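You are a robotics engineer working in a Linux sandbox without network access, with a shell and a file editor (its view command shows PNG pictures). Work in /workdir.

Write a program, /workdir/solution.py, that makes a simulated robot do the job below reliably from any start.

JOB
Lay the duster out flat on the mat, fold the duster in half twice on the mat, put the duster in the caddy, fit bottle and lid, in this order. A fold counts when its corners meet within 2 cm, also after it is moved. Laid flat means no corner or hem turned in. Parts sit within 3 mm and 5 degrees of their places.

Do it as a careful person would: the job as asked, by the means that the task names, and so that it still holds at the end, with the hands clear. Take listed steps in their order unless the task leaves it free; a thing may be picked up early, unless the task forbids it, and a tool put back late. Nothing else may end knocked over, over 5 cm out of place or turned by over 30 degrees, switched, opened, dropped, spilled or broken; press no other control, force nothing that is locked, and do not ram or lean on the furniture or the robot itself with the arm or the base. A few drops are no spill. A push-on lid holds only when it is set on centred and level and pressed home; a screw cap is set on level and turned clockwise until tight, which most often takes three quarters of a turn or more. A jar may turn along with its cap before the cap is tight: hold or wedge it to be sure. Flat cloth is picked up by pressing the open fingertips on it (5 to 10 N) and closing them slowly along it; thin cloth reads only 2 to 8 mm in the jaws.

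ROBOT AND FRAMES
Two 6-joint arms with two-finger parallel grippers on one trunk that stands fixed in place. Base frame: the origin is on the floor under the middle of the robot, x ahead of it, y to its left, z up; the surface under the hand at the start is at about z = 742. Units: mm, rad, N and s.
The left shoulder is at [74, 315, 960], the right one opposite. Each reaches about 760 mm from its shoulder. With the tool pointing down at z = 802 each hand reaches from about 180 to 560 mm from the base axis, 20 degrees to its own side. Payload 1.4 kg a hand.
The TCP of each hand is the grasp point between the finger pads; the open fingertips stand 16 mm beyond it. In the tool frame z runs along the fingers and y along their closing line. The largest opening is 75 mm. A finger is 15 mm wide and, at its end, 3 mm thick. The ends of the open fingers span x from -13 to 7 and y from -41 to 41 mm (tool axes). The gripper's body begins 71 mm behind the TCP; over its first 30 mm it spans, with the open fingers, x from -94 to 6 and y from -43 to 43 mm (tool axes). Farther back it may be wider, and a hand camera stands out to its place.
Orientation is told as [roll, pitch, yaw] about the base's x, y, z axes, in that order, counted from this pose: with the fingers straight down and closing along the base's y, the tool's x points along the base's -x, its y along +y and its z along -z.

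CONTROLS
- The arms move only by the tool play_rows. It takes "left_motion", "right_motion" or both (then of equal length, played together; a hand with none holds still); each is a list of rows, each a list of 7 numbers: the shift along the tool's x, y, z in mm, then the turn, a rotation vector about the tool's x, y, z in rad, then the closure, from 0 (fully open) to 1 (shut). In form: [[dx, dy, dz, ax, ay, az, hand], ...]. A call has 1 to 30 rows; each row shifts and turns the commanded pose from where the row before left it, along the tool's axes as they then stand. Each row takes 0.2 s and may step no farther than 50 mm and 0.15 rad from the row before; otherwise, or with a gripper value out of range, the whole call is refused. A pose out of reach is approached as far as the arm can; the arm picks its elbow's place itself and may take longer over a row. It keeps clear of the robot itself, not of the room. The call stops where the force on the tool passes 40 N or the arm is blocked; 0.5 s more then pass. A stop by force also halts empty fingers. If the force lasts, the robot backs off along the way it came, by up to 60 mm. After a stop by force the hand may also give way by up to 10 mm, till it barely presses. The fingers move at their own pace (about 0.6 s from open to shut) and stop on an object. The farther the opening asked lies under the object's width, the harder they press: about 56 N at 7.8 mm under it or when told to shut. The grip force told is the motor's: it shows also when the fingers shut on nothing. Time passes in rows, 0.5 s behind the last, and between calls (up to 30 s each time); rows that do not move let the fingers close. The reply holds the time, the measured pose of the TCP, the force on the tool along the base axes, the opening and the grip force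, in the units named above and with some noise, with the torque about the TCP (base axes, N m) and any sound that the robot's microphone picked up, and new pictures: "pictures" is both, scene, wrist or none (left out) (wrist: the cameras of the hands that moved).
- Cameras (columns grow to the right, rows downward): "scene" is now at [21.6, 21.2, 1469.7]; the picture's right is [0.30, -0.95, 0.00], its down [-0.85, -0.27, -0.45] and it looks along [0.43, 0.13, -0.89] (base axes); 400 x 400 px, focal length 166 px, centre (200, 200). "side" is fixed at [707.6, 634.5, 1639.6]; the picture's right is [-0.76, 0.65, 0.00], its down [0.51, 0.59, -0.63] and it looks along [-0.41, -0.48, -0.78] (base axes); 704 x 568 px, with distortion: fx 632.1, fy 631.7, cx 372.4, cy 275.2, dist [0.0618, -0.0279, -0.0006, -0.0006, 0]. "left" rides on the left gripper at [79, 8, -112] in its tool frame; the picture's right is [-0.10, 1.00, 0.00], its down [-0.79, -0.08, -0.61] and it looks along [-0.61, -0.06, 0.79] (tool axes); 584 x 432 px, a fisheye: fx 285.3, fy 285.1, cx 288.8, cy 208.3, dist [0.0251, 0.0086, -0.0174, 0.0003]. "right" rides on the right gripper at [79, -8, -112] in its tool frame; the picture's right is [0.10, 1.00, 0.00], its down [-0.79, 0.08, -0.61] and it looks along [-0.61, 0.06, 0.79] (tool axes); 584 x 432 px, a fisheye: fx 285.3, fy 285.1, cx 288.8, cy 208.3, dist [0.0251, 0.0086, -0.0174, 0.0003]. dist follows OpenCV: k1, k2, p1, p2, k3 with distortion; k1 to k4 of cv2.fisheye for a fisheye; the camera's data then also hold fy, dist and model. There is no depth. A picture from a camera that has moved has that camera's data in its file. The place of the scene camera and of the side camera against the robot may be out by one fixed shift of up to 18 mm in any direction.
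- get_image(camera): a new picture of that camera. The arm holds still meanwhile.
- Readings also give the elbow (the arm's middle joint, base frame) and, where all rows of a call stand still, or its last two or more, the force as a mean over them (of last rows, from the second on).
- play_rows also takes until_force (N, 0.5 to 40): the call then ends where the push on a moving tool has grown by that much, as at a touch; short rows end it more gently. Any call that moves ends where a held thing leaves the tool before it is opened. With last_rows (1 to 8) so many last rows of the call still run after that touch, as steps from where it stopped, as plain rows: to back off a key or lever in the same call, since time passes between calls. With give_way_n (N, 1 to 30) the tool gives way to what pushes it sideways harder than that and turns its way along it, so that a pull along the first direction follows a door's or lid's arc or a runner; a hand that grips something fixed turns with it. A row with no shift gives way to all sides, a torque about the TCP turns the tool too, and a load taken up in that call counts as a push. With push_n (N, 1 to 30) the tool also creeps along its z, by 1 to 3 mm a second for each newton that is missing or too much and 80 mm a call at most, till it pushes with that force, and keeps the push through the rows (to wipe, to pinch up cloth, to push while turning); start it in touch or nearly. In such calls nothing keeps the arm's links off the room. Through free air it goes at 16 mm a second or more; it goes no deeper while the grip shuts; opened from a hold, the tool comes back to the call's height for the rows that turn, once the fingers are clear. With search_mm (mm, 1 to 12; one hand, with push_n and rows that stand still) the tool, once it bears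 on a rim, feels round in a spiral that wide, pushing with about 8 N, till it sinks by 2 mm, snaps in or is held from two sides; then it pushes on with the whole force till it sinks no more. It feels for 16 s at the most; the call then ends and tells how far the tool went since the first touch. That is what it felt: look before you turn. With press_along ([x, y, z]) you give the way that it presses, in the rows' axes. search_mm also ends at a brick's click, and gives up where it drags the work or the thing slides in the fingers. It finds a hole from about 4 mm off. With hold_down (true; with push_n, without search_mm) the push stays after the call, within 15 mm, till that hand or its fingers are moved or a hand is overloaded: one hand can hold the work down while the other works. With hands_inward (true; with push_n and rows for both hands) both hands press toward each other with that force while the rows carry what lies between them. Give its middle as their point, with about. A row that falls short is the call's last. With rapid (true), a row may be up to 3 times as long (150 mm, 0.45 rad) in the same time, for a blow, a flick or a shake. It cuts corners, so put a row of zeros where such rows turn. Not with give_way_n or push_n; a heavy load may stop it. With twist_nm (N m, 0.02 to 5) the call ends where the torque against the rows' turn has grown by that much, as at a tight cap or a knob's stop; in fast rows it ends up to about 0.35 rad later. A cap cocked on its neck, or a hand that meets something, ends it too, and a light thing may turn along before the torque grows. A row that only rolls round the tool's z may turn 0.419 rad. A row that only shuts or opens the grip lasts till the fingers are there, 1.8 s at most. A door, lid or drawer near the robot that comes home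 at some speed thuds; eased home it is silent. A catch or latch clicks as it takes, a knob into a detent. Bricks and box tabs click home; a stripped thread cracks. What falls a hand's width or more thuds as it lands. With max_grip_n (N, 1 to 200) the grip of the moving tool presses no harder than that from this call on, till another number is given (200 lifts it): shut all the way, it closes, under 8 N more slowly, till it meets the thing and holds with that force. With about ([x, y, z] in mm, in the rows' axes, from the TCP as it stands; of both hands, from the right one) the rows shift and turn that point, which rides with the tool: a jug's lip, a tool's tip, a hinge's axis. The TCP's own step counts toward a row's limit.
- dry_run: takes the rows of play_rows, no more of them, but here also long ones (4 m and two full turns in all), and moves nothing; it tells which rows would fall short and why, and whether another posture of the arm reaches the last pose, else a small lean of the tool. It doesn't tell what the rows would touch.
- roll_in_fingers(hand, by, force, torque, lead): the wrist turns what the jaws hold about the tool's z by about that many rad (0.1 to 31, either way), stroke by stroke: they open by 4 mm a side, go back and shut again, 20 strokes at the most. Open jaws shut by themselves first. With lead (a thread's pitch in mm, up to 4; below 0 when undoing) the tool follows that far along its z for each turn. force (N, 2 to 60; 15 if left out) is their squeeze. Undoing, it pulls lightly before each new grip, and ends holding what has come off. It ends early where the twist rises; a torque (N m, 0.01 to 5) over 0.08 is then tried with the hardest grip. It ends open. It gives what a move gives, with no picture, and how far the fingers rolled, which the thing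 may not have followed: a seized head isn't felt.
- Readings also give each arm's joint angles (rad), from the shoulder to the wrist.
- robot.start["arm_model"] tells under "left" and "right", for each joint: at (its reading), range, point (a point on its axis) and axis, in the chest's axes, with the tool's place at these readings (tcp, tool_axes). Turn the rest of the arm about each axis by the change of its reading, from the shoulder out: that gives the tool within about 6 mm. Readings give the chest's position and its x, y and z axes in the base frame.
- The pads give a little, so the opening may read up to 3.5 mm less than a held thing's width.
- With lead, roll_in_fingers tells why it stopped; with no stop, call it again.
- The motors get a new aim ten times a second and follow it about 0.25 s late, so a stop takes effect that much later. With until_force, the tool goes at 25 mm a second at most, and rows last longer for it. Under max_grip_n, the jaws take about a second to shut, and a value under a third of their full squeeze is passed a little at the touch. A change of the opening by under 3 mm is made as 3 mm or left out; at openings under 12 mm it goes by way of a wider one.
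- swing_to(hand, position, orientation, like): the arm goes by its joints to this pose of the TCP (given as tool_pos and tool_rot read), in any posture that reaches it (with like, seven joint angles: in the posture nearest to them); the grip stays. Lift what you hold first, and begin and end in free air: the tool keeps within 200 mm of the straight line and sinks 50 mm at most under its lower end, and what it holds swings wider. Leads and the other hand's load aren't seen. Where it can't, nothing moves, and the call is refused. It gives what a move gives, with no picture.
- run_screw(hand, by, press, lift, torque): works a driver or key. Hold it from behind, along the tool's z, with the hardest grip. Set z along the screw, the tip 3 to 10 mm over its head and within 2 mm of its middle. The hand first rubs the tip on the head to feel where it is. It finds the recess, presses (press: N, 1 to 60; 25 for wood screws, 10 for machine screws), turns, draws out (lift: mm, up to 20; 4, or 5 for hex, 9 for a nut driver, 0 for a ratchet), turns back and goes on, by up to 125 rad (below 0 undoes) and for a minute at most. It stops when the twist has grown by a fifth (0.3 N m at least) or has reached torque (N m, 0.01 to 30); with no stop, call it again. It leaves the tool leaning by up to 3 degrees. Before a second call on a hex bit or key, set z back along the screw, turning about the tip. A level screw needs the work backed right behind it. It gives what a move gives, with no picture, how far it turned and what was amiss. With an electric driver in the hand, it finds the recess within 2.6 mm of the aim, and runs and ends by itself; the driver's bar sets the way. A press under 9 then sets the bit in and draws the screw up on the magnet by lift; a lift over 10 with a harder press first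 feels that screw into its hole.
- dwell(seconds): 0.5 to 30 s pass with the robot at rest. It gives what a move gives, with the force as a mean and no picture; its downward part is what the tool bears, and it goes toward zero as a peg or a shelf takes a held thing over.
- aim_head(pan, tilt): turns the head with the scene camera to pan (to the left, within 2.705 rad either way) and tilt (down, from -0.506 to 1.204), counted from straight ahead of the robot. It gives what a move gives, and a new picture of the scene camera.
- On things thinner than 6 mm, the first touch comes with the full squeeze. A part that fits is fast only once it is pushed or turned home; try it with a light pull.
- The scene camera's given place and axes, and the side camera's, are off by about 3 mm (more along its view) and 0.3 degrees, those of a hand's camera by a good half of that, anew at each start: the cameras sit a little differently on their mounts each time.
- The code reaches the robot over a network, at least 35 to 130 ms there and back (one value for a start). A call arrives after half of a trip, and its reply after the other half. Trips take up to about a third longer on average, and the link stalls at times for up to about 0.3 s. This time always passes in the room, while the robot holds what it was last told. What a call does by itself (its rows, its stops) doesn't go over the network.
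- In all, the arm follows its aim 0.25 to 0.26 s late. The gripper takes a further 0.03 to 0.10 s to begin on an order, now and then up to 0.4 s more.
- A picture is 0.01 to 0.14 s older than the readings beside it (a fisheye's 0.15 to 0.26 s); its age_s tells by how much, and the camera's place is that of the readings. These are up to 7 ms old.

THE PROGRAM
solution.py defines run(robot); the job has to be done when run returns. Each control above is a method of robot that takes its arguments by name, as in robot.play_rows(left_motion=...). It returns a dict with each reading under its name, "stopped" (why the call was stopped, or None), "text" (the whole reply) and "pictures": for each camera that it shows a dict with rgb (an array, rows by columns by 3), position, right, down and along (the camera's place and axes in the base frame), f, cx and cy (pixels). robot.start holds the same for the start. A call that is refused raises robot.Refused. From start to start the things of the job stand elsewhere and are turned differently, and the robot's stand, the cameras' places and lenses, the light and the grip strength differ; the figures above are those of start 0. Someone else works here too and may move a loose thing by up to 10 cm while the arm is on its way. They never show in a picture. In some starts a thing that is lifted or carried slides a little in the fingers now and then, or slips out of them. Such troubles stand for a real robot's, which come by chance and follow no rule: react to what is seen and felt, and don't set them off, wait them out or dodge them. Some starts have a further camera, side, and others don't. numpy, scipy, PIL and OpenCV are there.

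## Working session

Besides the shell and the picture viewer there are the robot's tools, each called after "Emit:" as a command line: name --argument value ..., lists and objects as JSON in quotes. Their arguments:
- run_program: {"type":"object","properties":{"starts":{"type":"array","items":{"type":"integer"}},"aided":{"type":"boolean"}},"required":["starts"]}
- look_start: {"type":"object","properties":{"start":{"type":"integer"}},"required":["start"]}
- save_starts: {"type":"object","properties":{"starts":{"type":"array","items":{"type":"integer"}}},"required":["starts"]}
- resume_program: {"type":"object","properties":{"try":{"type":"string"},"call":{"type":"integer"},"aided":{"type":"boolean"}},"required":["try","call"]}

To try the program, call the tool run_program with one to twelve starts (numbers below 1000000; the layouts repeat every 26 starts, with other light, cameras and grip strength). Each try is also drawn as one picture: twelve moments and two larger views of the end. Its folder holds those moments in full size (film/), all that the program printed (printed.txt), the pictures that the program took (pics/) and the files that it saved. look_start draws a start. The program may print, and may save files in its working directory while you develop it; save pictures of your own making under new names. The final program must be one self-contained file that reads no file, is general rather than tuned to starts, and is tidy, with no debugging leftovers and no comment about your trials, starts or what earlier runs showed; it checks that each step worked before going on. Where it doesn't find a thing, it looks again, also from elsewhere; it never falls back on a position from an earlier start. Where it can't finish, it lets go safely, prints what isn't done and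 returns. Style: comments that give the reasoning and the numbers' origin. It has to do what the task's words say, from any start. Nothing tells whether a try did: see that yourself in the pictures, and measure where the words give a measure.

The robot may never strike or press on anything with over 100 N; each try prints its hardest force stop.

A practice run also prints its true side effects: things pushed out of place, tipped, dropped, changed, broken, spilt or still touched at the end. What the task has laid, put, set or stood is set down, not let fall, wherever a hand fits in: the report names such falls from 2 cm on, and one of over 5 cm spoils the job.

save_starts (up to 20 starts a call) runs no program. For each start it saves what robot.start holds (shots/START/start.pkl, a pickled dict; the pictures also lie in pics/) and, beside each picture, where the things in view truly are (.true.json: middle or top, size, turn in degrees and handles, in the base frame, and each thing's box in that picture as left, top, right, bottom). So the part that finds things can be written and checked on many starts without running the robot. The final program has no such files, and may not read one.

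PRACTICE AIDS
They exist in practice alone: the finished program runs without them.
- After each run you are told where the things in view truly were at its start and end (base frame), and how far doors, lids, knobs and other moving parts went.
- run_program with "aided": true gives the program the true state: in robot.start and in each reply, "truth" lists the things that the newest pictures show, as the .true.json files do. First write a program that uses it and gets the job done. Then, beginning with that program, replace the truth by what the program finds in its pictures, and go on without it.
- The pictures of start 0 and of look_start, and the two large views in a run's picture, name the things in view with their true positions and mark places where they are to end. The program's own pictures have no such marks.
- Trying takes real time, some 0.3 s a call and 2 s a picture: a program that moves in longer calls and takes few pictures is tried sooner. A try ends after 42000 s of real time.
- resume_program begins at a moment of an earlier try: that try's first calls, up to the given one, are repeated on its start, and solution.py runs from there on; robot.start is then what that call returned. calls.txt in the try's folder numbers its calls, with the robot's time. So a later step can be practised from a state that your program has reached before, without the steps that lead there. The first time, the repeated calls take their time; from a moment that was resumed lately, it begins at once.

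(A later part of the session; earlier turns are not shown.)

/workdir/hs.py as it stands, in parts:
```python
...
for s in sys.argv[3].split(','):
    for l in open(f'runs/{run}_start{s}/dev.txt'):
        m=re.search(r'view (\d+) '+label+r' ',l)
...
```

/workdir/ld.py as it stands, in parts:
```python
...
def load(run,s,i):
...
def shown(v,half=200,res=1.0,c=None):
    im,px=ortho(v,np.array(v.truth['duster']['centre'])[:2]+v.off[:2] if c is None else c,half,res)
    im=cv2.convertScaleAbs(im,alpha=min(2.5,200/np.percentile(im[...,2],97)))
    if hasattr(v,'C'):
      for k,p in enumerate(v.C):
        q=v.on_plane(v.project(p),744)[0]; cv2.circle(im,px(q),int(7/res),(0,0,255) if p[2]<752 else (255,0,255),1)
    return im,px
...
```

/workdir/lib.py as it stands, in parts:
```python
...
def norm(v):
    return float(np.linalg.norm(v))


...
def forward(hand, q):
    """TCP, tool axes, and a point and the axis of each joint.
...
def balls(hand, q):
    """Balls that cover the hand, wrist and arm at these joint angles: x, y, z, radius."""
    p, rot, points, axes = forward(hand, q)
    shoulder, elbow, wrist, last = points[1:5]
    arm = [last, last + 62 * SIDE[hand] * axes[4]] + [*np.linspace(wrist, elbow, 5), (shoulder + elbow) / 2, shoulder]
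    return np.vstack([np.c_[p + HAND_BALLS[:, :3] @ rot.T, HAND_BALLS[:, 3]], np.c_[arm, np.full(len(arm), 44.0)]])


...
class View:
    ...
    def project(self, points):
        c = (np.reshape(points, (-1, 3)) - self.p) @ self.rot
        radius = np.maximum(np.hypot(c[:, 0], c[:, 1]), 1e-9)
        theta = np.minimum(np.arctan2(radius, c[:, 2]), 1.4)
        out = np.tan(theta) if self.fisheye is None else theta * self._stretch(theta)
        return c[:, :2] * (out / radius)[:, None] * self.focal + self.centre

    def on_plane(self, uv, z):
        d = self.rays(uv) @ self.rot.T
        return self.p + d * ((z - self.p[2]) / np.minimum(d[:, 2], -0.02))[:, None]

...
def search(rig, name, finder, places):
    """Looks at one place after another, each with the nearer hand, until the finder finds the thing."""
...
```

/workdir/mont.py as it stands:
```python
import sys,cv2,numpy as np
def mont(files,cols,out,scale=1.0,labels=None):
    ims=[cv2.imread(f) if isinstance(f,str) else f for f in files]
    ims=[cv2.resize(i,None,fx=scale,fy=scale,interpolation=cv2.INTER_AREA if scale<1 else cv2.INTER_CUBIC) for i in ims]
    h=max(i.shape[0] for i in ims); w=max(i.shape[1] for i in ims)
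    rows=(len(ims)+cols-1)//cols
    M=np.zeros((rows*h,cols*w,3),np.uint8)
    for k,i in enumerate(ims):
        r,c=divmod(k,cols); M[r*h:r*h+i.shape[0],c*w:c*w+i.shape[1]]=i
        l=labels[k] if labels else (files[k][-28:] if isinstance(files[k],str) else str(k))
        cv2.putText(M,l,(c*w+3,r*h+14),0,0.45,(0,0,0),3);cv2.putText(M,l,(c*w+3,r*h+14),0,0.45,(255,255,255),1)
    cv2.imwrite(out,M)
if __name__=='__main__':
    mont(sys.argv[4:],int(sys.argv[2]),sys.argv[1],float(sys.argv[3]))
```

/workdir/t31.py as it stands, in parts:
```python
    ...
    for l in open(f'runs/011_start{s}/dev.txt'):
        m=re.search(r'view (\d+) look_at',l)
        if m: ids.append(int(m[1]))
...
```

```bash
cd /workdir && sed -n 60,262p src/p01_geometry.py; for s in 39 40 41 42 43 44 45 46 47 49; do grep -h "ROUND\|flat?" runs/014_start$s/dev.txt | awk -v s=$s '/ROUND/{r=$0} /flat/{print s, r, $0}' | sed -e 's/\[[0-9]* [0-9]*s\]//g; s/unseen.*flat?//; s/yaw.*//' | awk '$7>0.95' ; done | cut -c1-200
```

```text
def left_of(v):
    return np.array([-v[1], v[0]])


def wrap(angle, period=2 * np.pi):
    return (angle + period / 2) % period - period / 2


def at(xy, z):
    return np.array([xy[0], xy[1], z], float)


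def ramp(value, bad, good):
    """0 at `bad` and beyond, 1 at `good` and beyond."""
    return np.clip((value - bad) / (good - bad), 0, 1)


def cross2(a, b):
    return a[..., 0] * b[..., 1] - a[..., 1] * b[..., 0]


def arm_base(hand):
    """Where the first joint's upright axis passes the shoulder's height."""
    return np.array([60.0, 300.0 * SIDE[hand], 960.0])


def forward(hand, q):
    """TCP, tool axes, and a point and the axis of each joint.

    The link lengths are the distances between the axes in arm_model."""
    s = SIDE[hand]
    links = [((0, 0, 0), (0, 0, -s), q[0]),
             ((20, 0, 0), (0, 1, 0), q[1]),
             ((0, 0, 264), (0, 1, 0), q[2] - np.pi / 2),
             ((245, 0, 60), (0, 1, 0), q[3]),
             ((74, 0, 0), (0, 0, s), q[4] - np.pi / 2),
             ((0, 0, 0), (-s, 0, 0), q[5])]
    p, rot, points, axes = arm_base(hand), np.eye(3), [], []
    for offset, axis, angle in links:
        p = p + rot @ offset
        points.append(p)
        axes.append(rot @ axis)
        rot = rot @ turn(np.multiply(axis, angle))
    tool = rot @ np.array([[0, 0, 1], [0, 1, 0], [-1, 0, 0]])
    return p + rot @ (166.3, 0, -44), tool, np.array(points), np.array(axes)


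def inverse(hand, p, rot):
    """Joint angles (elbow up) and the reach in mm that is left to spare."""
    s = SIDE[hand]
    wrist = p - 44 * rot[:, 0] - 166.3 * rot[:, 2] - arm_base(hand)
    azimuth = heading(wrist)
    out = at(along(azimuth), 0)
    across = np.array([-out[1], out[0], 0.0])
    z = rot[:, 2]
    pitch = np.arctan2(-z[2], z @ out)
    r = np.hypot(*wrist[:2]) - 20 - 74 * np.cos(pitch)
    h = wrist[2] + 74 * np.sin(pitch)
    upper, fore, span = 264.0, np.hypot(245, 60), np.hypot(r, h)
    bend = np.arccos(np.clip((span**2 - upper**2 - fore**2) / (2 * upper * fore), -1, 1))
    shoulder = np.arctan2(r, h) - np.arctan2(fore * np.sin(bend), upper + fore * np.cos(bend))
    elbow = bend + np.arctan2(60, 245)
    x0 = -np.sin(pitch) * out - np.cos(pitch) * UP
    y0 = np.array([z[1] * x0[2] - z[2] * x0[1], z[2] * x0[0] - z[0] * x0[2], z[0] * x0[1] - z[1] * x0[0]])
    roll = np.arctan2(rot[:, 0] @ y0, rot[:, 0] @ x0)
    q = [-s * azimuth, shoulder, elbow, pitch - shoulder - elbow + np.pi / 2,
         np.pi / 2 + s * np.arcsin(np.clip(z @ across, -1, 1)), -s * roll]
    return np.array(q), upper + fore - span


def reaches(hand, p, rot, spare=14.0, margin=0.07):
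    """The margins cover the few mm and degrees by which the true arm differs."""
    q, left = inverse(hand, p, rot)
    return left >= spare and np.all(q >= JOINT_MIN + margin) and np.all(q <= JOINT_MAX - margin)


# Balls that cover a hand, as x, y, z in the tool's axes and radius: from the task's
# figures for the fingers, body and camera, and the pictures for the rest.
HAND_BALLS = np.array([(-8, 0, -22, 24), (-24, 0, -55, 38), (-44, 0, -88, 52), (-44, 52, -80, 26),
                       (-44, -52, -80, 26), (-44, 0, -135, 40), (35, 0, -118, 22), (84, 0, -116, 24)], float)
FINGER_BALLS = np.array([(-3, 30, 0, 22), (-3, -30, 0, 22), (-25, 44, -45, 26), (-25, -44, -45, 26)], float)   # open


def balls(hand, q):
    """Balls that cover the hand, wrist and arm at these joint angles: x, y, z, radius."""
    p, rot, points, axes = forward(hand, q)
    shoulder, elbow, wrist, last = points[1:5]
    arm = [last, last + 62 * SIDE[hand] * axes[4]] + [*np.linspace(wrist, elbow, 5), (shoulder + elbow) / 2, shoulder]
    return np.vstack([np.c_[p + HAND_BALLS[:, :3] @ rot.T, HAND_BALLS[:, 3]], np.c_[arm, np.full(len(arm), 44.0)]])


def gap(a, b):
    """The least distance between two sets of balls."""
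    return float((np.linalg.norm(a[:, None, :3] - b[:, :3], axis=2) - a[:, None, 3] - b[:, 3]).min())


def body_gap(hand, q):
    """How clear an arm keeps of its own shoulder and of the beam that carries it.

    The robot cuts a move short of these; the sizes are fitted to where dry_run says so."""
    p, rot = forward(hand, q)[:2]
    shape = np.vstack([np.c_[p + FINGER_BALLS[:, :3] @ rot.T, FINGER_BALLS[:, 3]], balls(hand, q)])
    beam = np.hypot(np.maximum(shape[:, 0] - 175, 0), np.maximum(shape[:, 2] - 870, 0)) - shape[:, 3]
    return min(beam[:-1].min(), gap(shape[:12], shape[-2:]) - 22)


def bearing(hand, p):
    return heading(np.asarray(p)[:2] - arm_base(hand)[:2])


def facing(yaw, pitch=0.0, roll=0.0):
    """Fingers down, closing across the heading `yaw`, then swung forward by `pitch` and to the left by `roll`.

    The hand's camera is at the back and looks along that heading."""
    return turn(yaw * UP) @ turn([0, -pitch, 0]) @ turn([roll, 0, 0]) @ FINGERS_DOWN


class Stance:
    """Where the middle of the fingertips is (x = -3, z = 16 in the tool) and how the hand faces."""

    def __init__(self, tips, yaw, pitch=0.0, roll=0.0):
        self.tips, self.yaw, self.pitch, self.roll = np.array(tips, float), float(yaw), float(pitch), float(roll)

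    def moved(self, shift):
        return Stance(self.tips + shift, self.yaw, self.pitch, self.roll)

    def raised_to(self, z):
        return self.moved((z - self.tips[2]) * UP)

    def swung(self, way):
        """The fingers swung further toward this level direction, by its length in rad."""
        ahead = along(self.yaw)
        return Stance(self.tips, self.yaw, self.pitch + way @ ahead, self.roll + way @ left_of(ahead))

    def pointing(self):
        return facing(self.yaw, self.pitch, self.roll)[:, 2]

    def leant(self, hand, lean):
        rot = turn(at(lean * along(bearing(hand, self.tips) - np.pi / 2), 0)) @ facing(self.yaw, self.pitch, self.roll)
        return self.tips - rot @ (-3, 0, TIP), rot

    def lean(self, hand):
        """How far the hand must swing away from its shoulder to get there; None if it cannot."""
        for high in np.arange(0, 1.75, 0.1):
            if reaches(hand, *self.leant(hand, high)):
                low = max(high - 0.1, 0)
                for _ in range(5 if high else 0):
                    middle = (low + high) / 2
                    low, high = (low, middle) if reaches(hand, *self.leant(hand, middle)) else (middle, high)
                return high
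        return None

    def eased(self, hand):
        """With the yaw turned back where the last joint would pass its end stop."""
        stance = self.moved(0)
        for _ in range(4):
            last = inverse(hand, *stance.leant(hand, 0))[0][5]
            if abs(last) <= 1.905:
                break
            stance.yaw -= SIDE[hand] * (last - np.clip(last, -1.9, 1.9))
        return stance

    def pose(self, hand):
        """The tool's pose; for a place that is too far, or too near the robot, at the nearest one that will do."""
        stance = self
        for _ in range(20):
            stance = stance.eased(hand)
            lean = stance.lean(hand)
            if lean is None:
                shift = 15 * unit(at(arm_base(hand) + (250, 0, 0) - stance.tips, 0))
            else:
                pose = stance.leant(hand, lean)
                lacking = -body_gap(hand, inverse(hand, *pose)[0]) if stance.tips[0] < 380 else 0
                if lacking <= 0:
                    return pose
                shift = (lacking + 1, 0, 0)
            stance = stance.moved(shift)
        raise Failed("the %s hand cannot get there" % hand)


def backed(pose, distance):
    return pose[0] - distance * pose[1][:, 2], pose[1]


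def stance_of(p, rot):
    yaw, back, roll = Rotation.from_matrix(rot @ FINGERS_DOWN).as_euler("ZYX")
    return Stance(p + rot @ (-3, 0, TIP), yaw, -back, roll)


def poses_of(stances):
    return {hand: stance.pose(hand) for hand, stance in stances.items()}


def angles_of(poses):
    return {hand: inverse(hand, *pose)[0] for hand, pose in poses.items()}


def wrist_yaw(hand, tips, yaw, most=1.8):
    """The yaw nearest to `yaw` that the last joint allows at this place."""
    home = bearing(hand, tips)
    return home + float(np.clip(wrap(yaw - home), -most, most))
39  ROUND 5 spread 0.97 true 0.98 top 757.00 gaps [292.7 282.  295.2 293.1 417.3 404.9]  lack [ 2.5  7.3 19.1  7.1] bulge [ 3.6  3.  13.8  9.3] out -49.96 
39  ROUND 6 spread 0.98 true 0.99 top 751.00 gaps [293.6 287.1 293.3 294.2 417.4 408.4]  lack [ 1.1  9.9 13.4  5. ] bulge [3.3 3.  4.3 4.4] out -53.61 
39  ROUND 9 spread 0.97 true 0.97 top 758.00 gaps [297.3 283.8 284.1 294.4 407.6 412.2]  lack [ 2.  10.2 13.5  1.6] bulge [4.5 8.4 3.8 3.4] out -21.56 
39  ROUND 10 spread 0.98 true 0.99 top 758.00 gaps [295.4 287.6 291.8 295.2 411.7 415.5]  lack [ 0.2  6.2 10.5  3.5] bulge [3.5 5.8 5.1 2.7] out -17.63 
40  ROUND 7 spread 0.98 true 0.97 top 753.00 gaps [287.  291.2 291.  293.1 415.1 406.7]  lack [ 8.2  9.2  6.1 13.6] bulge [8.6 5.2 5.3 1.5] out -37.89 
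40  ROUND 8 spread 0.98 true 0.99 top 754.00 gaps [294.1 295.1 293.  291.1 416.6 413.1]  lack [5.6 9.1 7.8 6.1] bulge [1.7 5.4 5.4 2.3] out -54.22 
41  ROUND 4 spread 1.00 true 0.99 top 752.00 gaps [293.5 295.6 290.4 292.  417.2 411.1]  lack [1.1 7.5 6.  3.3] bulge [5.1 3.3 4.8 2.3] out 14.31 
41  ROUND 5 spread 0.99 true 1.00 top 752.00 gaps [294.1 292.7 290.5 295.2 419.2 409.6]  lack [7.1 7.4 2.3 4.3] bulge [3.2 3.7 5.4 3. ] out 19.49 
41  ROUND 8 spread 0.98 true 0.99 top 753.00 gaps [290.2 294.  290.4 293.1 420.2 405.3]  lack [6.1 7.2 3.6 8.2] bulge [1.9 5.  5.2 2.6] out -6.64 
42  ROUND 5 spread 0.98 true 0.98 top 761.00 gaps [293.9 270.8 288.3 293.8 400.  410.5]  lack [16.8 12.1  4.2  2.8] bulge [5.4 6.3 3.3 2.1] out -18.93 
42  ROUND 6 spread 0.97 true 0.98 top 761.00 gaps [293.9 270.8 288.3 293.8 400.  410.5]  lack [21.4 14.2  4.9  2.3] bulge [6.8 8.5 3.5 2.5] out -18.93 
42  ROUND 9 spread 0.98 true 0.98 top 754.00 gaps [285.8 294.9 293.6 290.1 417.8 405.4]  lack [ 8.1  7.2  9.7 10.7] bulge [5.8 4.5 3.6 4.8] out -41.29 
42  ROUND 11 spread 0.97 true 0.96 top 753.00 gaps [282.7 271.1 292.2 292.1 416.6 387.2]  lack [27.5  8.1  5.4  2.3] bulge [3.1 7.8 1.9 8.5] out -11.10 
42  ROUND 11 spread 0.97 true 0.96 top 753.00 gaps [282.7 271.1 292.2 292.1 416.6 387.2]  lack [143.1 169.3 145.4 159.6] bulge [ 3.8  3.6 20.6 17.8] out -28.08 
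43  ROUND 9 spread 0.98 true 1.00 top 751.00 gaps [290.1 293.1 295.  289.  415.1 410.1]  lack [ 7.5  3.8 11.   8.8] bulge [5.7 3.5 2.4 4.8] out -23.66 
43  ROUND 10 spread 1.00 true 1.00 top 748.00 gaps [298.  296.  293.  297.  417.2 420. ]  lack [5.  6.8 2.6 1.3] bulge [3.  3.7 2.4 2.8] out -24.96 
44  ROUND 7 spread 0.99 true 0.98 top 755.00 gaps [292.1 294.1 287.4 288.2 417.9 403.1]  lack [11.1  8.8  2.6  8.7] bulge [6.  2.8 4.6 9. ] out -54.29 
44  ROUND 8 spread 1.00 true 0.99 top 752.00 gaps [293.  293.2 293.1 292.1 419.4 408.7]  lack [ 4.8  7.5 -0.1  3.6] bulge [4.6 3.  5.  3.3] out -43.39 
44  ROUND 8 spread 1.00 true 0.99 top 752.00 gaps [293.  293.2 293.1 292.1 419.4 408.7]  lack [106.6 167.3 152.1 171.4] bulge [13.7  5.3  3.1  5.1] out -24.05 
45  ROUND 2 spread 0.96 true 0.96 top 758.00 gaps [289.1 293.1 286.  289.1 405.3 413. ]  lack [ 5.7 12.2 10.  12.3] bulge [ 2.   9.1  8.4 19. ] out -31.69 
45  ROUND 3 spread 0.99 true 0.98 top 750.00 gaps [288.1 294.1 293.1 290.3 411.1 413.1]  lack [ 4.9 13.1  7.6  4.8] bulge [4.3 8.7 7.2 1.7] out -19.49 
45  ROUND 4 spread 0.99 true 0.99 top 749.00 gaps [294.6 295.6 291.6 293.5 415.9 415.1]  lack [2.1 5.2 7.  8.2] bulge [4.7 5.1 5.3 1.3] out -39.48 
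46  ROUND 4 spread 0.96 true 0.97 top 755.00 gaps [289.5 283.8 289.9 295.9 419.8 399.5]  lack [ 2.3 11.2 17.9  7.1] bulge [2.  4.7 7.6 3.2] out 12.94 
46  ROUND 5 spread 0.96 true 0.97 top 755.00 gaps [289.5 283.8 289.9 295.9 419.8 399.5]  lack [ 1.6 12.3 18.4  7.1] bulge [2.5 4.9 8.  2.4] out 12.71 
46  ROUND 6 spread 0.98 true 0.99 top 748.00 gaps [285.  295.3 294.  294.  418.6 407.3]  lack [ 6.5  7.   6.  12.5] bulge [2.5 3.2 8.3 2.1] out 9.05 
46  ROUND 8 spread 0.95 true 0.97 top 757.00 gaps [291.2 294.1 282.1 296.  415.3 407.3]  lack [ 6.1 16.1  7.9  9.4] bulge [ 7.1 13.2  8.2  3.3] out -12.06 
46  ROUND 9 spread 0.96 true 0.97 top 758.00 gaps [296.3 294.2 286.3 296.  419.  410.3]  lack [ 6.2 13.4  5.4  3.6] bulge [ 5.7 14.   7.3  3.4] out -26.69 
46  ROUND 10 spread 0.98 true 1.00 top 755.00 gaps [296.  290.  295.  289.  410.9 416.5]  lack [10.1  6.3  8.8  2.9] bulge [4.5 2.9 2.5 2.1] out -14.94 
46  ROUND 11 spread 0.99 true 1.00 top 750.00 gaps [296.  294.  295.  293.  415.8 417.2]  lack [6.1 5.3 6.5 3.1] bulge [3.6 3.  2.  2. ] out -12.95 
47  ROUND 4 spread 0.98 true 0.98 top 760.00 gaps [290.1 289.1 283.5 295.8 419.3 399.3]  lack [12.1  6.5  0.2  9.1] bulge [5.7 1.9 5.6 5. ] out -20.38 
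47  ROUND 5 spread 0.98 true 0.98 top 759.00 gaps [294.  294.  281.5 293.8 419.3 402.7]  lack [6.9 6.9 2.1 5.2] bulge [2.5 2.6 8.2 2.5] out -14.43 
47  ROUND 7 spread 0.98 true 0.99 top 758.00 gaps [297.  291.1 283.4 291.  420.1 401.3]  lack [ 7.4 17.5  7.5  1. ] bulge [3.3 3.  9.2 2. ] out -17.56 
47  ROUND 8 spread 0.99 true 1.00 top 754.00 gaps [293.  294.1 292.2 297.3 420.1 411.8]  lack [ 7.2  7.2 -0.2  5.9] bulge [3.7 3.5 3.6 1.1] out -17.26 
49  ROUND 5 spread 0.98 true 0.99 top 755.00 gaps [294.2 292.6 279.5 277.4 412.4 395.7]  lack [ 4.1 23.  18.6  3.6] bulge [ 6.  11.7 11.7  2.3] out -8.50 
49  ROUND 6 spread 0.98 true 0.99 top 755.00 gaps [294.2 292.6 279.5 277.4 412.4 395.7]  lack [ 4.2 22.9 18.3  4.2] bulge [ 6.2 11.7 11.6  2.1] out -8.50 
49  ROUND 7 spread 0.97 true 0.98 top 755.00 gaps [294.9 292.6 283.3 275.4 416.4 393.4]  lack [ 4.4 20.1 20.   3.8] bulge [ 3.6  9.4 13.6  1.4] out -1.53 
49  ROUND 10 spread 0.97 true 0.98 top 752.00 gaps [286.3 285.6 287.3 286.4 416.2 393.5]  lack [11.9 14.6 10.3 11.8] bulge [ 4.8  6.1 12.8  3.8] out -17.46 
49  ROUND 11 spread 0.99 true 0.99 top 752.00 gaps [288.  293.  289.4 285.7 417.4 399.8]  lack [ 4.5 13.5 11.  10.3] bulge [ 3.5  6.2 12.6  3.1] out -11.49 
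49  ROUND 13 spread 1.00 true 0.98 top 754.00 gaps [296.2 291.2 288.1 287.2 420.  401.8]  lack [ 2.6 15.5 10.2  3.5] bulge [ 4.3  6.6 12.2  2.4] out -11.60 
```

```bash
cd /workdir && cat > rr.py <<'E'
import sys,re
from ld import *
# rr.py run s:round ... : top-down of the two survey views before that ROUND
run=sys.argv[1]; ims=[];labs=[]
for a in sys.argv[2:]:
    s,r=a.split(':'); last=[]
    for l in open(f'runs/{run}_start{s}/dev.txt'):
        m=re.search(r'view (\d+) look_at',l)
        if m: last.append(int(m[1]))
        if f'ROUND {r} ' in l:
            v=load(run,s,last[-1]); im,px=shown(v,190,1.0)
            for k,p in enumerate(v.C): cv2.putText(im,'%d z%d'%(k,p[2]-742),px(v.on_plane(v.project(p),744)[0]*.8+.2*v.C.mean(0)),0,.45,(0,0,200),1)
            ims.append(im); labs.append(a+' '+l.split('true')[-1][:17]); break
mont(ims,5,'v/a.png',1.0,labs)
E
python3 rr.py 014 39:5 39:6 39:9 40:7 42:5 42:9 42:11 46:4 46:9 47:4 47:7 49:5 49:11 49:13 45:2
cat > t37.py <<'E'
from lib import *
Q=[[[0.945, 0.928, 1.114, 1.074, 1.549, 1.259], [0.354, 1.074, 0.819, 0.972, 1.586, 0.01]],
[[0.188, 0.906, 1.135, 1.076, 1.526, 0.083], [1.166, 1.116, 0.738, 1.163, 1.544, -0.039]],
[[0.183, 0.882, 0.947, 1.284, 1.539, 0.05], [1.17, 1.116, 0.669, 1.237, 1.553, -0.008]],
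[[0.225, 1.086, 0.775, 1.258, 1.62, 1.272], [0.967, 1.068, 0.826, 1.268, 1.532, 1.158]],
[[0.23, 1.085, 0.668, 1.352, 1.626, 1.293], [0.966, 1.073, 0.781, 1.313, 1.533, 1.167]]]
for l,r in Q:
    a,b=balls('left',np.array(l)),balls('right',np.array(r)); D=np.linalg.norm(a[:,None,:3]-b[:,:3],axis=2)-a[:,None,3]-b[:,3]
    o=np.argsort(D.ravel())[:4]; print([(divmod(int(i),len(b)),int(D.ravel()[i])) for i in o]); i,j=divmod(o[0],len(b)); print('  ',a[i].round(),b[j].round(), forward('left',np.array(l))[0].round(),forward('right',np.array(r))[0].round())
E
python3 t37.py
```

```text
[((9, 12), 12), ((10, 13), 19), ((9, 13), 20), ((10, 12), 24)]
   [ 377. -138.  988.   44.] [ 414. -169. 1075.   44.] [ 298. -107.  821.] [ 555. -119.  822.]
[((14, 10), 20), ((13, 10), 34), ((15, 9), 34), ((13, 9), 35)]
   [ 284.  257. 1123.   44.] [ 261.  168. 1065.   44.] [486. 208. 824.] [253. 156. 821.]
[((14, 10), 15), ((14, 9), 26), ((15, 9), 30), ((13, 10), 34)]
   [ 280.  259. 1128.   44.] [ 259.  169. 1083.   44.] [490. 213. 882.] [250. 156. 839.]
[((13, 9), 23), ((12, 9), 23), ((13, 10), 30), ((12, 10), 44)]
   [ 369.  229. 1080.   44.] [380. 164. 991.  44.] [538. 156. 828.] [294. 122. 828.]
[((13, 9), 20), ((12, 9), 26), ((13, 10), 27), ((12, 10), 41)]
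   [ 368.  228. 1087.   44.] [ 381.  164. 1000.   44.] [541. 153. 855.] [295. 122. 837.]
```

View /workdir/v/a.png

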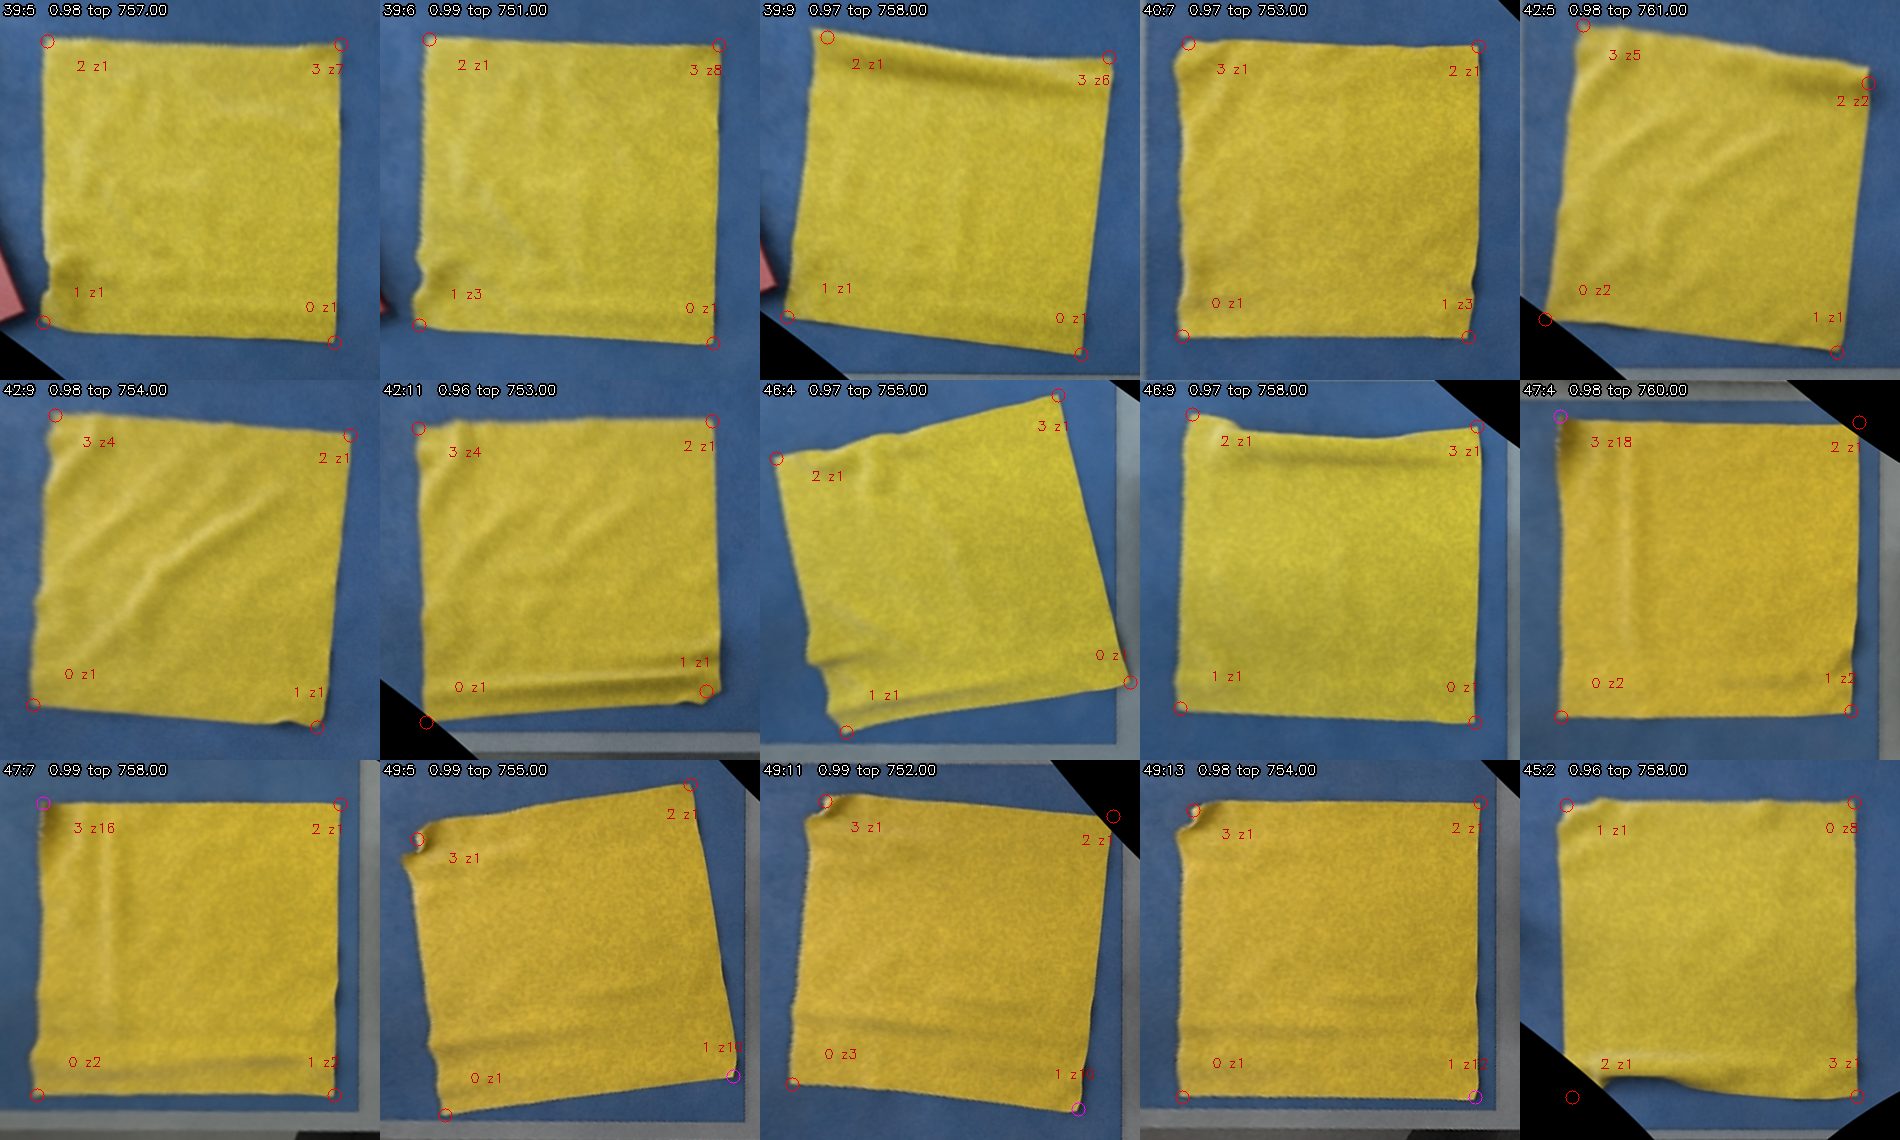

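```bash
cd /workdir && python3 rv.py 014 38,48,40,43 9; grep -h "ROUND\|IRON\|flat?" runs/014_start41/dev.txt | cut -c1-170 | sed -n 7,22p; grep -h "ROUND\|second\|pair\|lay way\|lifted" runs/014_start48/dev.txt | cut -c1-150 | head -70
```

```text
[77 173s] IRON [303.7 191.8] [325.2 -81.9] lack 20.49 bulge 17.75 slack 46.54 outward 11.52 cost 0.00
[87 193s] ROUND 3 spread 0.88 true 0.89 top 767.00 gaps [295.6 236.  282.7 294.4 406.2 375.7] unseen 0 [1.0, 1.0, 1.0, 0.57]
[87 193s] flat? lack [62.2 12.2  3.5  2.4] bulge [28.   2.   7.6  2.5] out 6.25 yaw -0.09
[87 193s] IRON [311.8 -92.7] [ 543.6 -114.6] lack 62.15 bulge 27.99 slack 7.31 outward 0.00 cost 0.66
[98 219s] ROUND 4 spread 1.00 true 0.99 top 752.00 gaps [293.5 295.6 290.4 292.  417.2 411.1] unseen 0 [1.0, 1.0, 0.9, 0.78]
[98 219s] flat? lack [1.1 7.5 6.  3.3] bulge [5.1 3.3 4.8 2.3] out 14.31 yaw -0.09
[98 219s] IRON [ 558.3 -121.8] [584.8 164.4] lack 7.55 bulge 3.34 slack 3.53 outward 30.91 cost 0.48
[108 238s] ROUND 5 spread 0.99 true 1.00 top 752.00 gaps [294.1 292.7 290.5 295.2 419.2 409.6] unseen 0 [1.0, 1.0, 0.97, 0.62]
[108 238s] flat? lack [7.1 7.4 2.3 4.3] bulge [3.2 3.7 5.4 3. ] out 19.49 yaw -0.10
[108 238s] IRON [622.9 158.8] [331.9 190.5] lack 2.26 bulge 5.40 slack 5.85 outward 37.49 cost inf
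[129 285s] ROUND 6 spread 0.85 true 0.85 top 764.00 gaps [291.5 236.  290.2 276.1 404.5 368.5] unseen 0 [1.0, 0.87, 0.29, 0.26]
[129 285s] flat? lack [64.7  9.8 19.8  7.5] bulge [6.1 3.4 7.3 7.8] out -20.73 yaw -0.01
[129 285s] IRON [307.1 200.2] [354.1 -83.4] lack 7.49 bulge 7.85 slack 42.23 outward 14.94 cost 0.00
[139 306s] ROUND 7 spread 0.92 true 0.91 top 762.00 gaps [295.  255.  290.2 292.1 414.4 385.3] unseen 0 [1.0, 0.96, 0.93, 0.77]
[139 306s] flat? lack [45.   7.2  4.7  3.4] bulge [10.1  3.1  6.8  3.3] out -14.47 yaw 0.02
[139 306s] IRON [335.  -90.3] [584.9 -86. ] lack 45.01 bulge 10.12 slack 5.27 outward 4.02 cost 0.72
[21 43s] ROUND 0 spread 0.19 true 0.20 top 811.00 gaps [ 88.1 134.9  76.4 110.9  52.8 180.3] unseen 0 [0.43, 0.18, 0.1, 0.08]
[21 43s] pair 0.09 0.09
[31 63s] lifted [3.0]
[38 86s] second 0.59 [(0.03, 224), (0.6, 224), (0.06, 162), (0.02, 185)]
[46 100s] lifted [2.2]
[53 111s] lay way 1 start -231.92 end 93.08 twist 0.29 width 226.21 overhang [20. 20.] cost 0.00 recoil 0.00
[61 130s] ROUND 1 spread 0.53 true 0.53 top 777.00 gaps [210.9 234.7 104.7 224.9 301.  240.2] unseen 0 [0.76, 0.38, 0.17, 0.12]
[61 130s] pair 0.11 0.11
[70 148s] lifted [2.2]
[77 171s] second 0.15 [(0.03, 311), (0.15, 310), (0.01, 310)]
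[85 185s] lifted [2.4]
[92 195s] lay way 1 start -231.92 end 93.08 twist 0.45 width 335.28 overhang [20. 20.] cost 0.00 recoil 0.00
[99 215s] ROUND 2 spread 0.55 true 0.56 top 768.00 gaps [269.  234.8 227.  273.3  61.1 372.1] unseen 0 [1.0, 0.48, 0.16, 0.15]
[108 232s] lifted [2.2]
[115 255s] second 0.32 [(0.03, 308), (0.32, 303), (0.2, 172), (0.12, 298), (0.01, 308)]
[123 269s] lifted [1.9]
[130 279s] lay way 1 start -231.92 end 93.08 twist 0.56 width 333.00 overhang [20. 20.] cost 0.00 recoil 0.00
[138 300s] ROUND 3 spread 0.48 true 0.49 top 769.00 gaps [226.  292.9 230.7 261.1 412.2  64. ] unseen 0 [0.66, 0.53, 0.17, 0.05]
[138 300s] pair 0.11 0.11
[147 318s] lifted [2.2]
[154 341s] second 1.10 [(0.03, 271), (1.1, 257), (0.12, 271)]
[162 353s] lifted [1.6]
[167 361s] lay way 1 start -231.92 end 93.08 twist 0.14 width 248.19 overhang [20. 20.] cost 0.00 recoil 0.00
[174 380s] ROUND 4 spread 0.42 true 0.43 top 775.00 gaps [216.7 205.8  73.8 244.8 285.  132.3] unseen 0 [1.0, 0.33, 0.28, 0.19]
[183 398s] lifted [2.2]
[190 420s] second 0.25 [(0.03, 230), (0.26, 226), (0.07, 195), (0.03, 138), (0.09, 228), (0.0, 156)]
[198 433s] lifted [1.9]
[205 444s] lay way 1 start -231.92 end 93.08 twist 0.57 width 228.18 overhang [20. 20.] cost 0.00 recoil 0.00
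[212 464s] ROUND 5 spread 0.45 true 0.45 top 766.00 gaps [ 45.6 279.9  70.1 237.2 241.1 268.7] unseen 0 [0.94, 0.47, 0.32, 0.24]
[212 464s] pair 0.44 0.17
[221 481s] lifted [2.4, 2.2]
[225 486s] lay way 1 start -231.92 end 93.08 twist 0.06 width 274.61 overhang [48.2 46.9] cost 0.00 recoil 0.00
[232 506s] ROUND 6 spread 0.55 true 0.55 top 765.00 gaps [107.1 284.5  34.7 277.7 248.6 307.2] unseen 0 [0.95, 0.59, 0.39, 0.38]
[232 506s] pair 0.34 0.13
[241 521s] lifted [1.6, 2.4]
[250 533s] lay way -1 start 225.00 end -143.12 twist 0.13 width 392.34 overhang [42.2 47.6] cost 0.00 recoil 0.00
[258 555s] ROUND 7 spread 0.43 true 0.44 top 778.00 gaps [246.4 267.3 257.1 258.2 350.   20.6] unseen 0 [0.46, 0.22, 0.1, 0.03]
[267 572s] lifted [1.6]
[274 594s] second 0.98 [(0.03, 237), (0.98, 232), (0.3, 236), (0.06, 205), (0.04, 173)]
[282 605s] lifted [2.2]
[290 617s] lay way 1 start -231.92 end 93.08 twist 0.08 width 325.55 overhang [20. 20.] cost 0.00 recoil 0.00
[297 636s] ROUND 8 spread 0.57 true 0.56 top 779.00 gaps [229.3 210.2 195.5 259.   68.  324.9] unseen 0 [0.48, 0.39, 0.25, 0.13]
[297 636s] pair 0.14 0.06
[306 652s] lifted [1.9, 0.0]
[315 662s] lifted [2.4]
[319 669s] lay way -1 start 225.00 end -138.15 twist -0.57 width 223.11 overhang [48.2 51.5] cost 1.00 recoil 0.00
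[327 690s] ROUND 9 spread 0.77 true 0.78 top 773.00 gaps [237.7 172.4 228.  249.2 296.9 325.4] unseen 0 [0.64, 0.14, 0.12, 0.08]
[337 712s] ROUND 10 spread 0.81 true 0.81 top 778.00 gaps [249.8 190.5 234.8 259.5 329.4 327.9] unseen 0 [0.67, 0.66, 0.41, 0.06]
```

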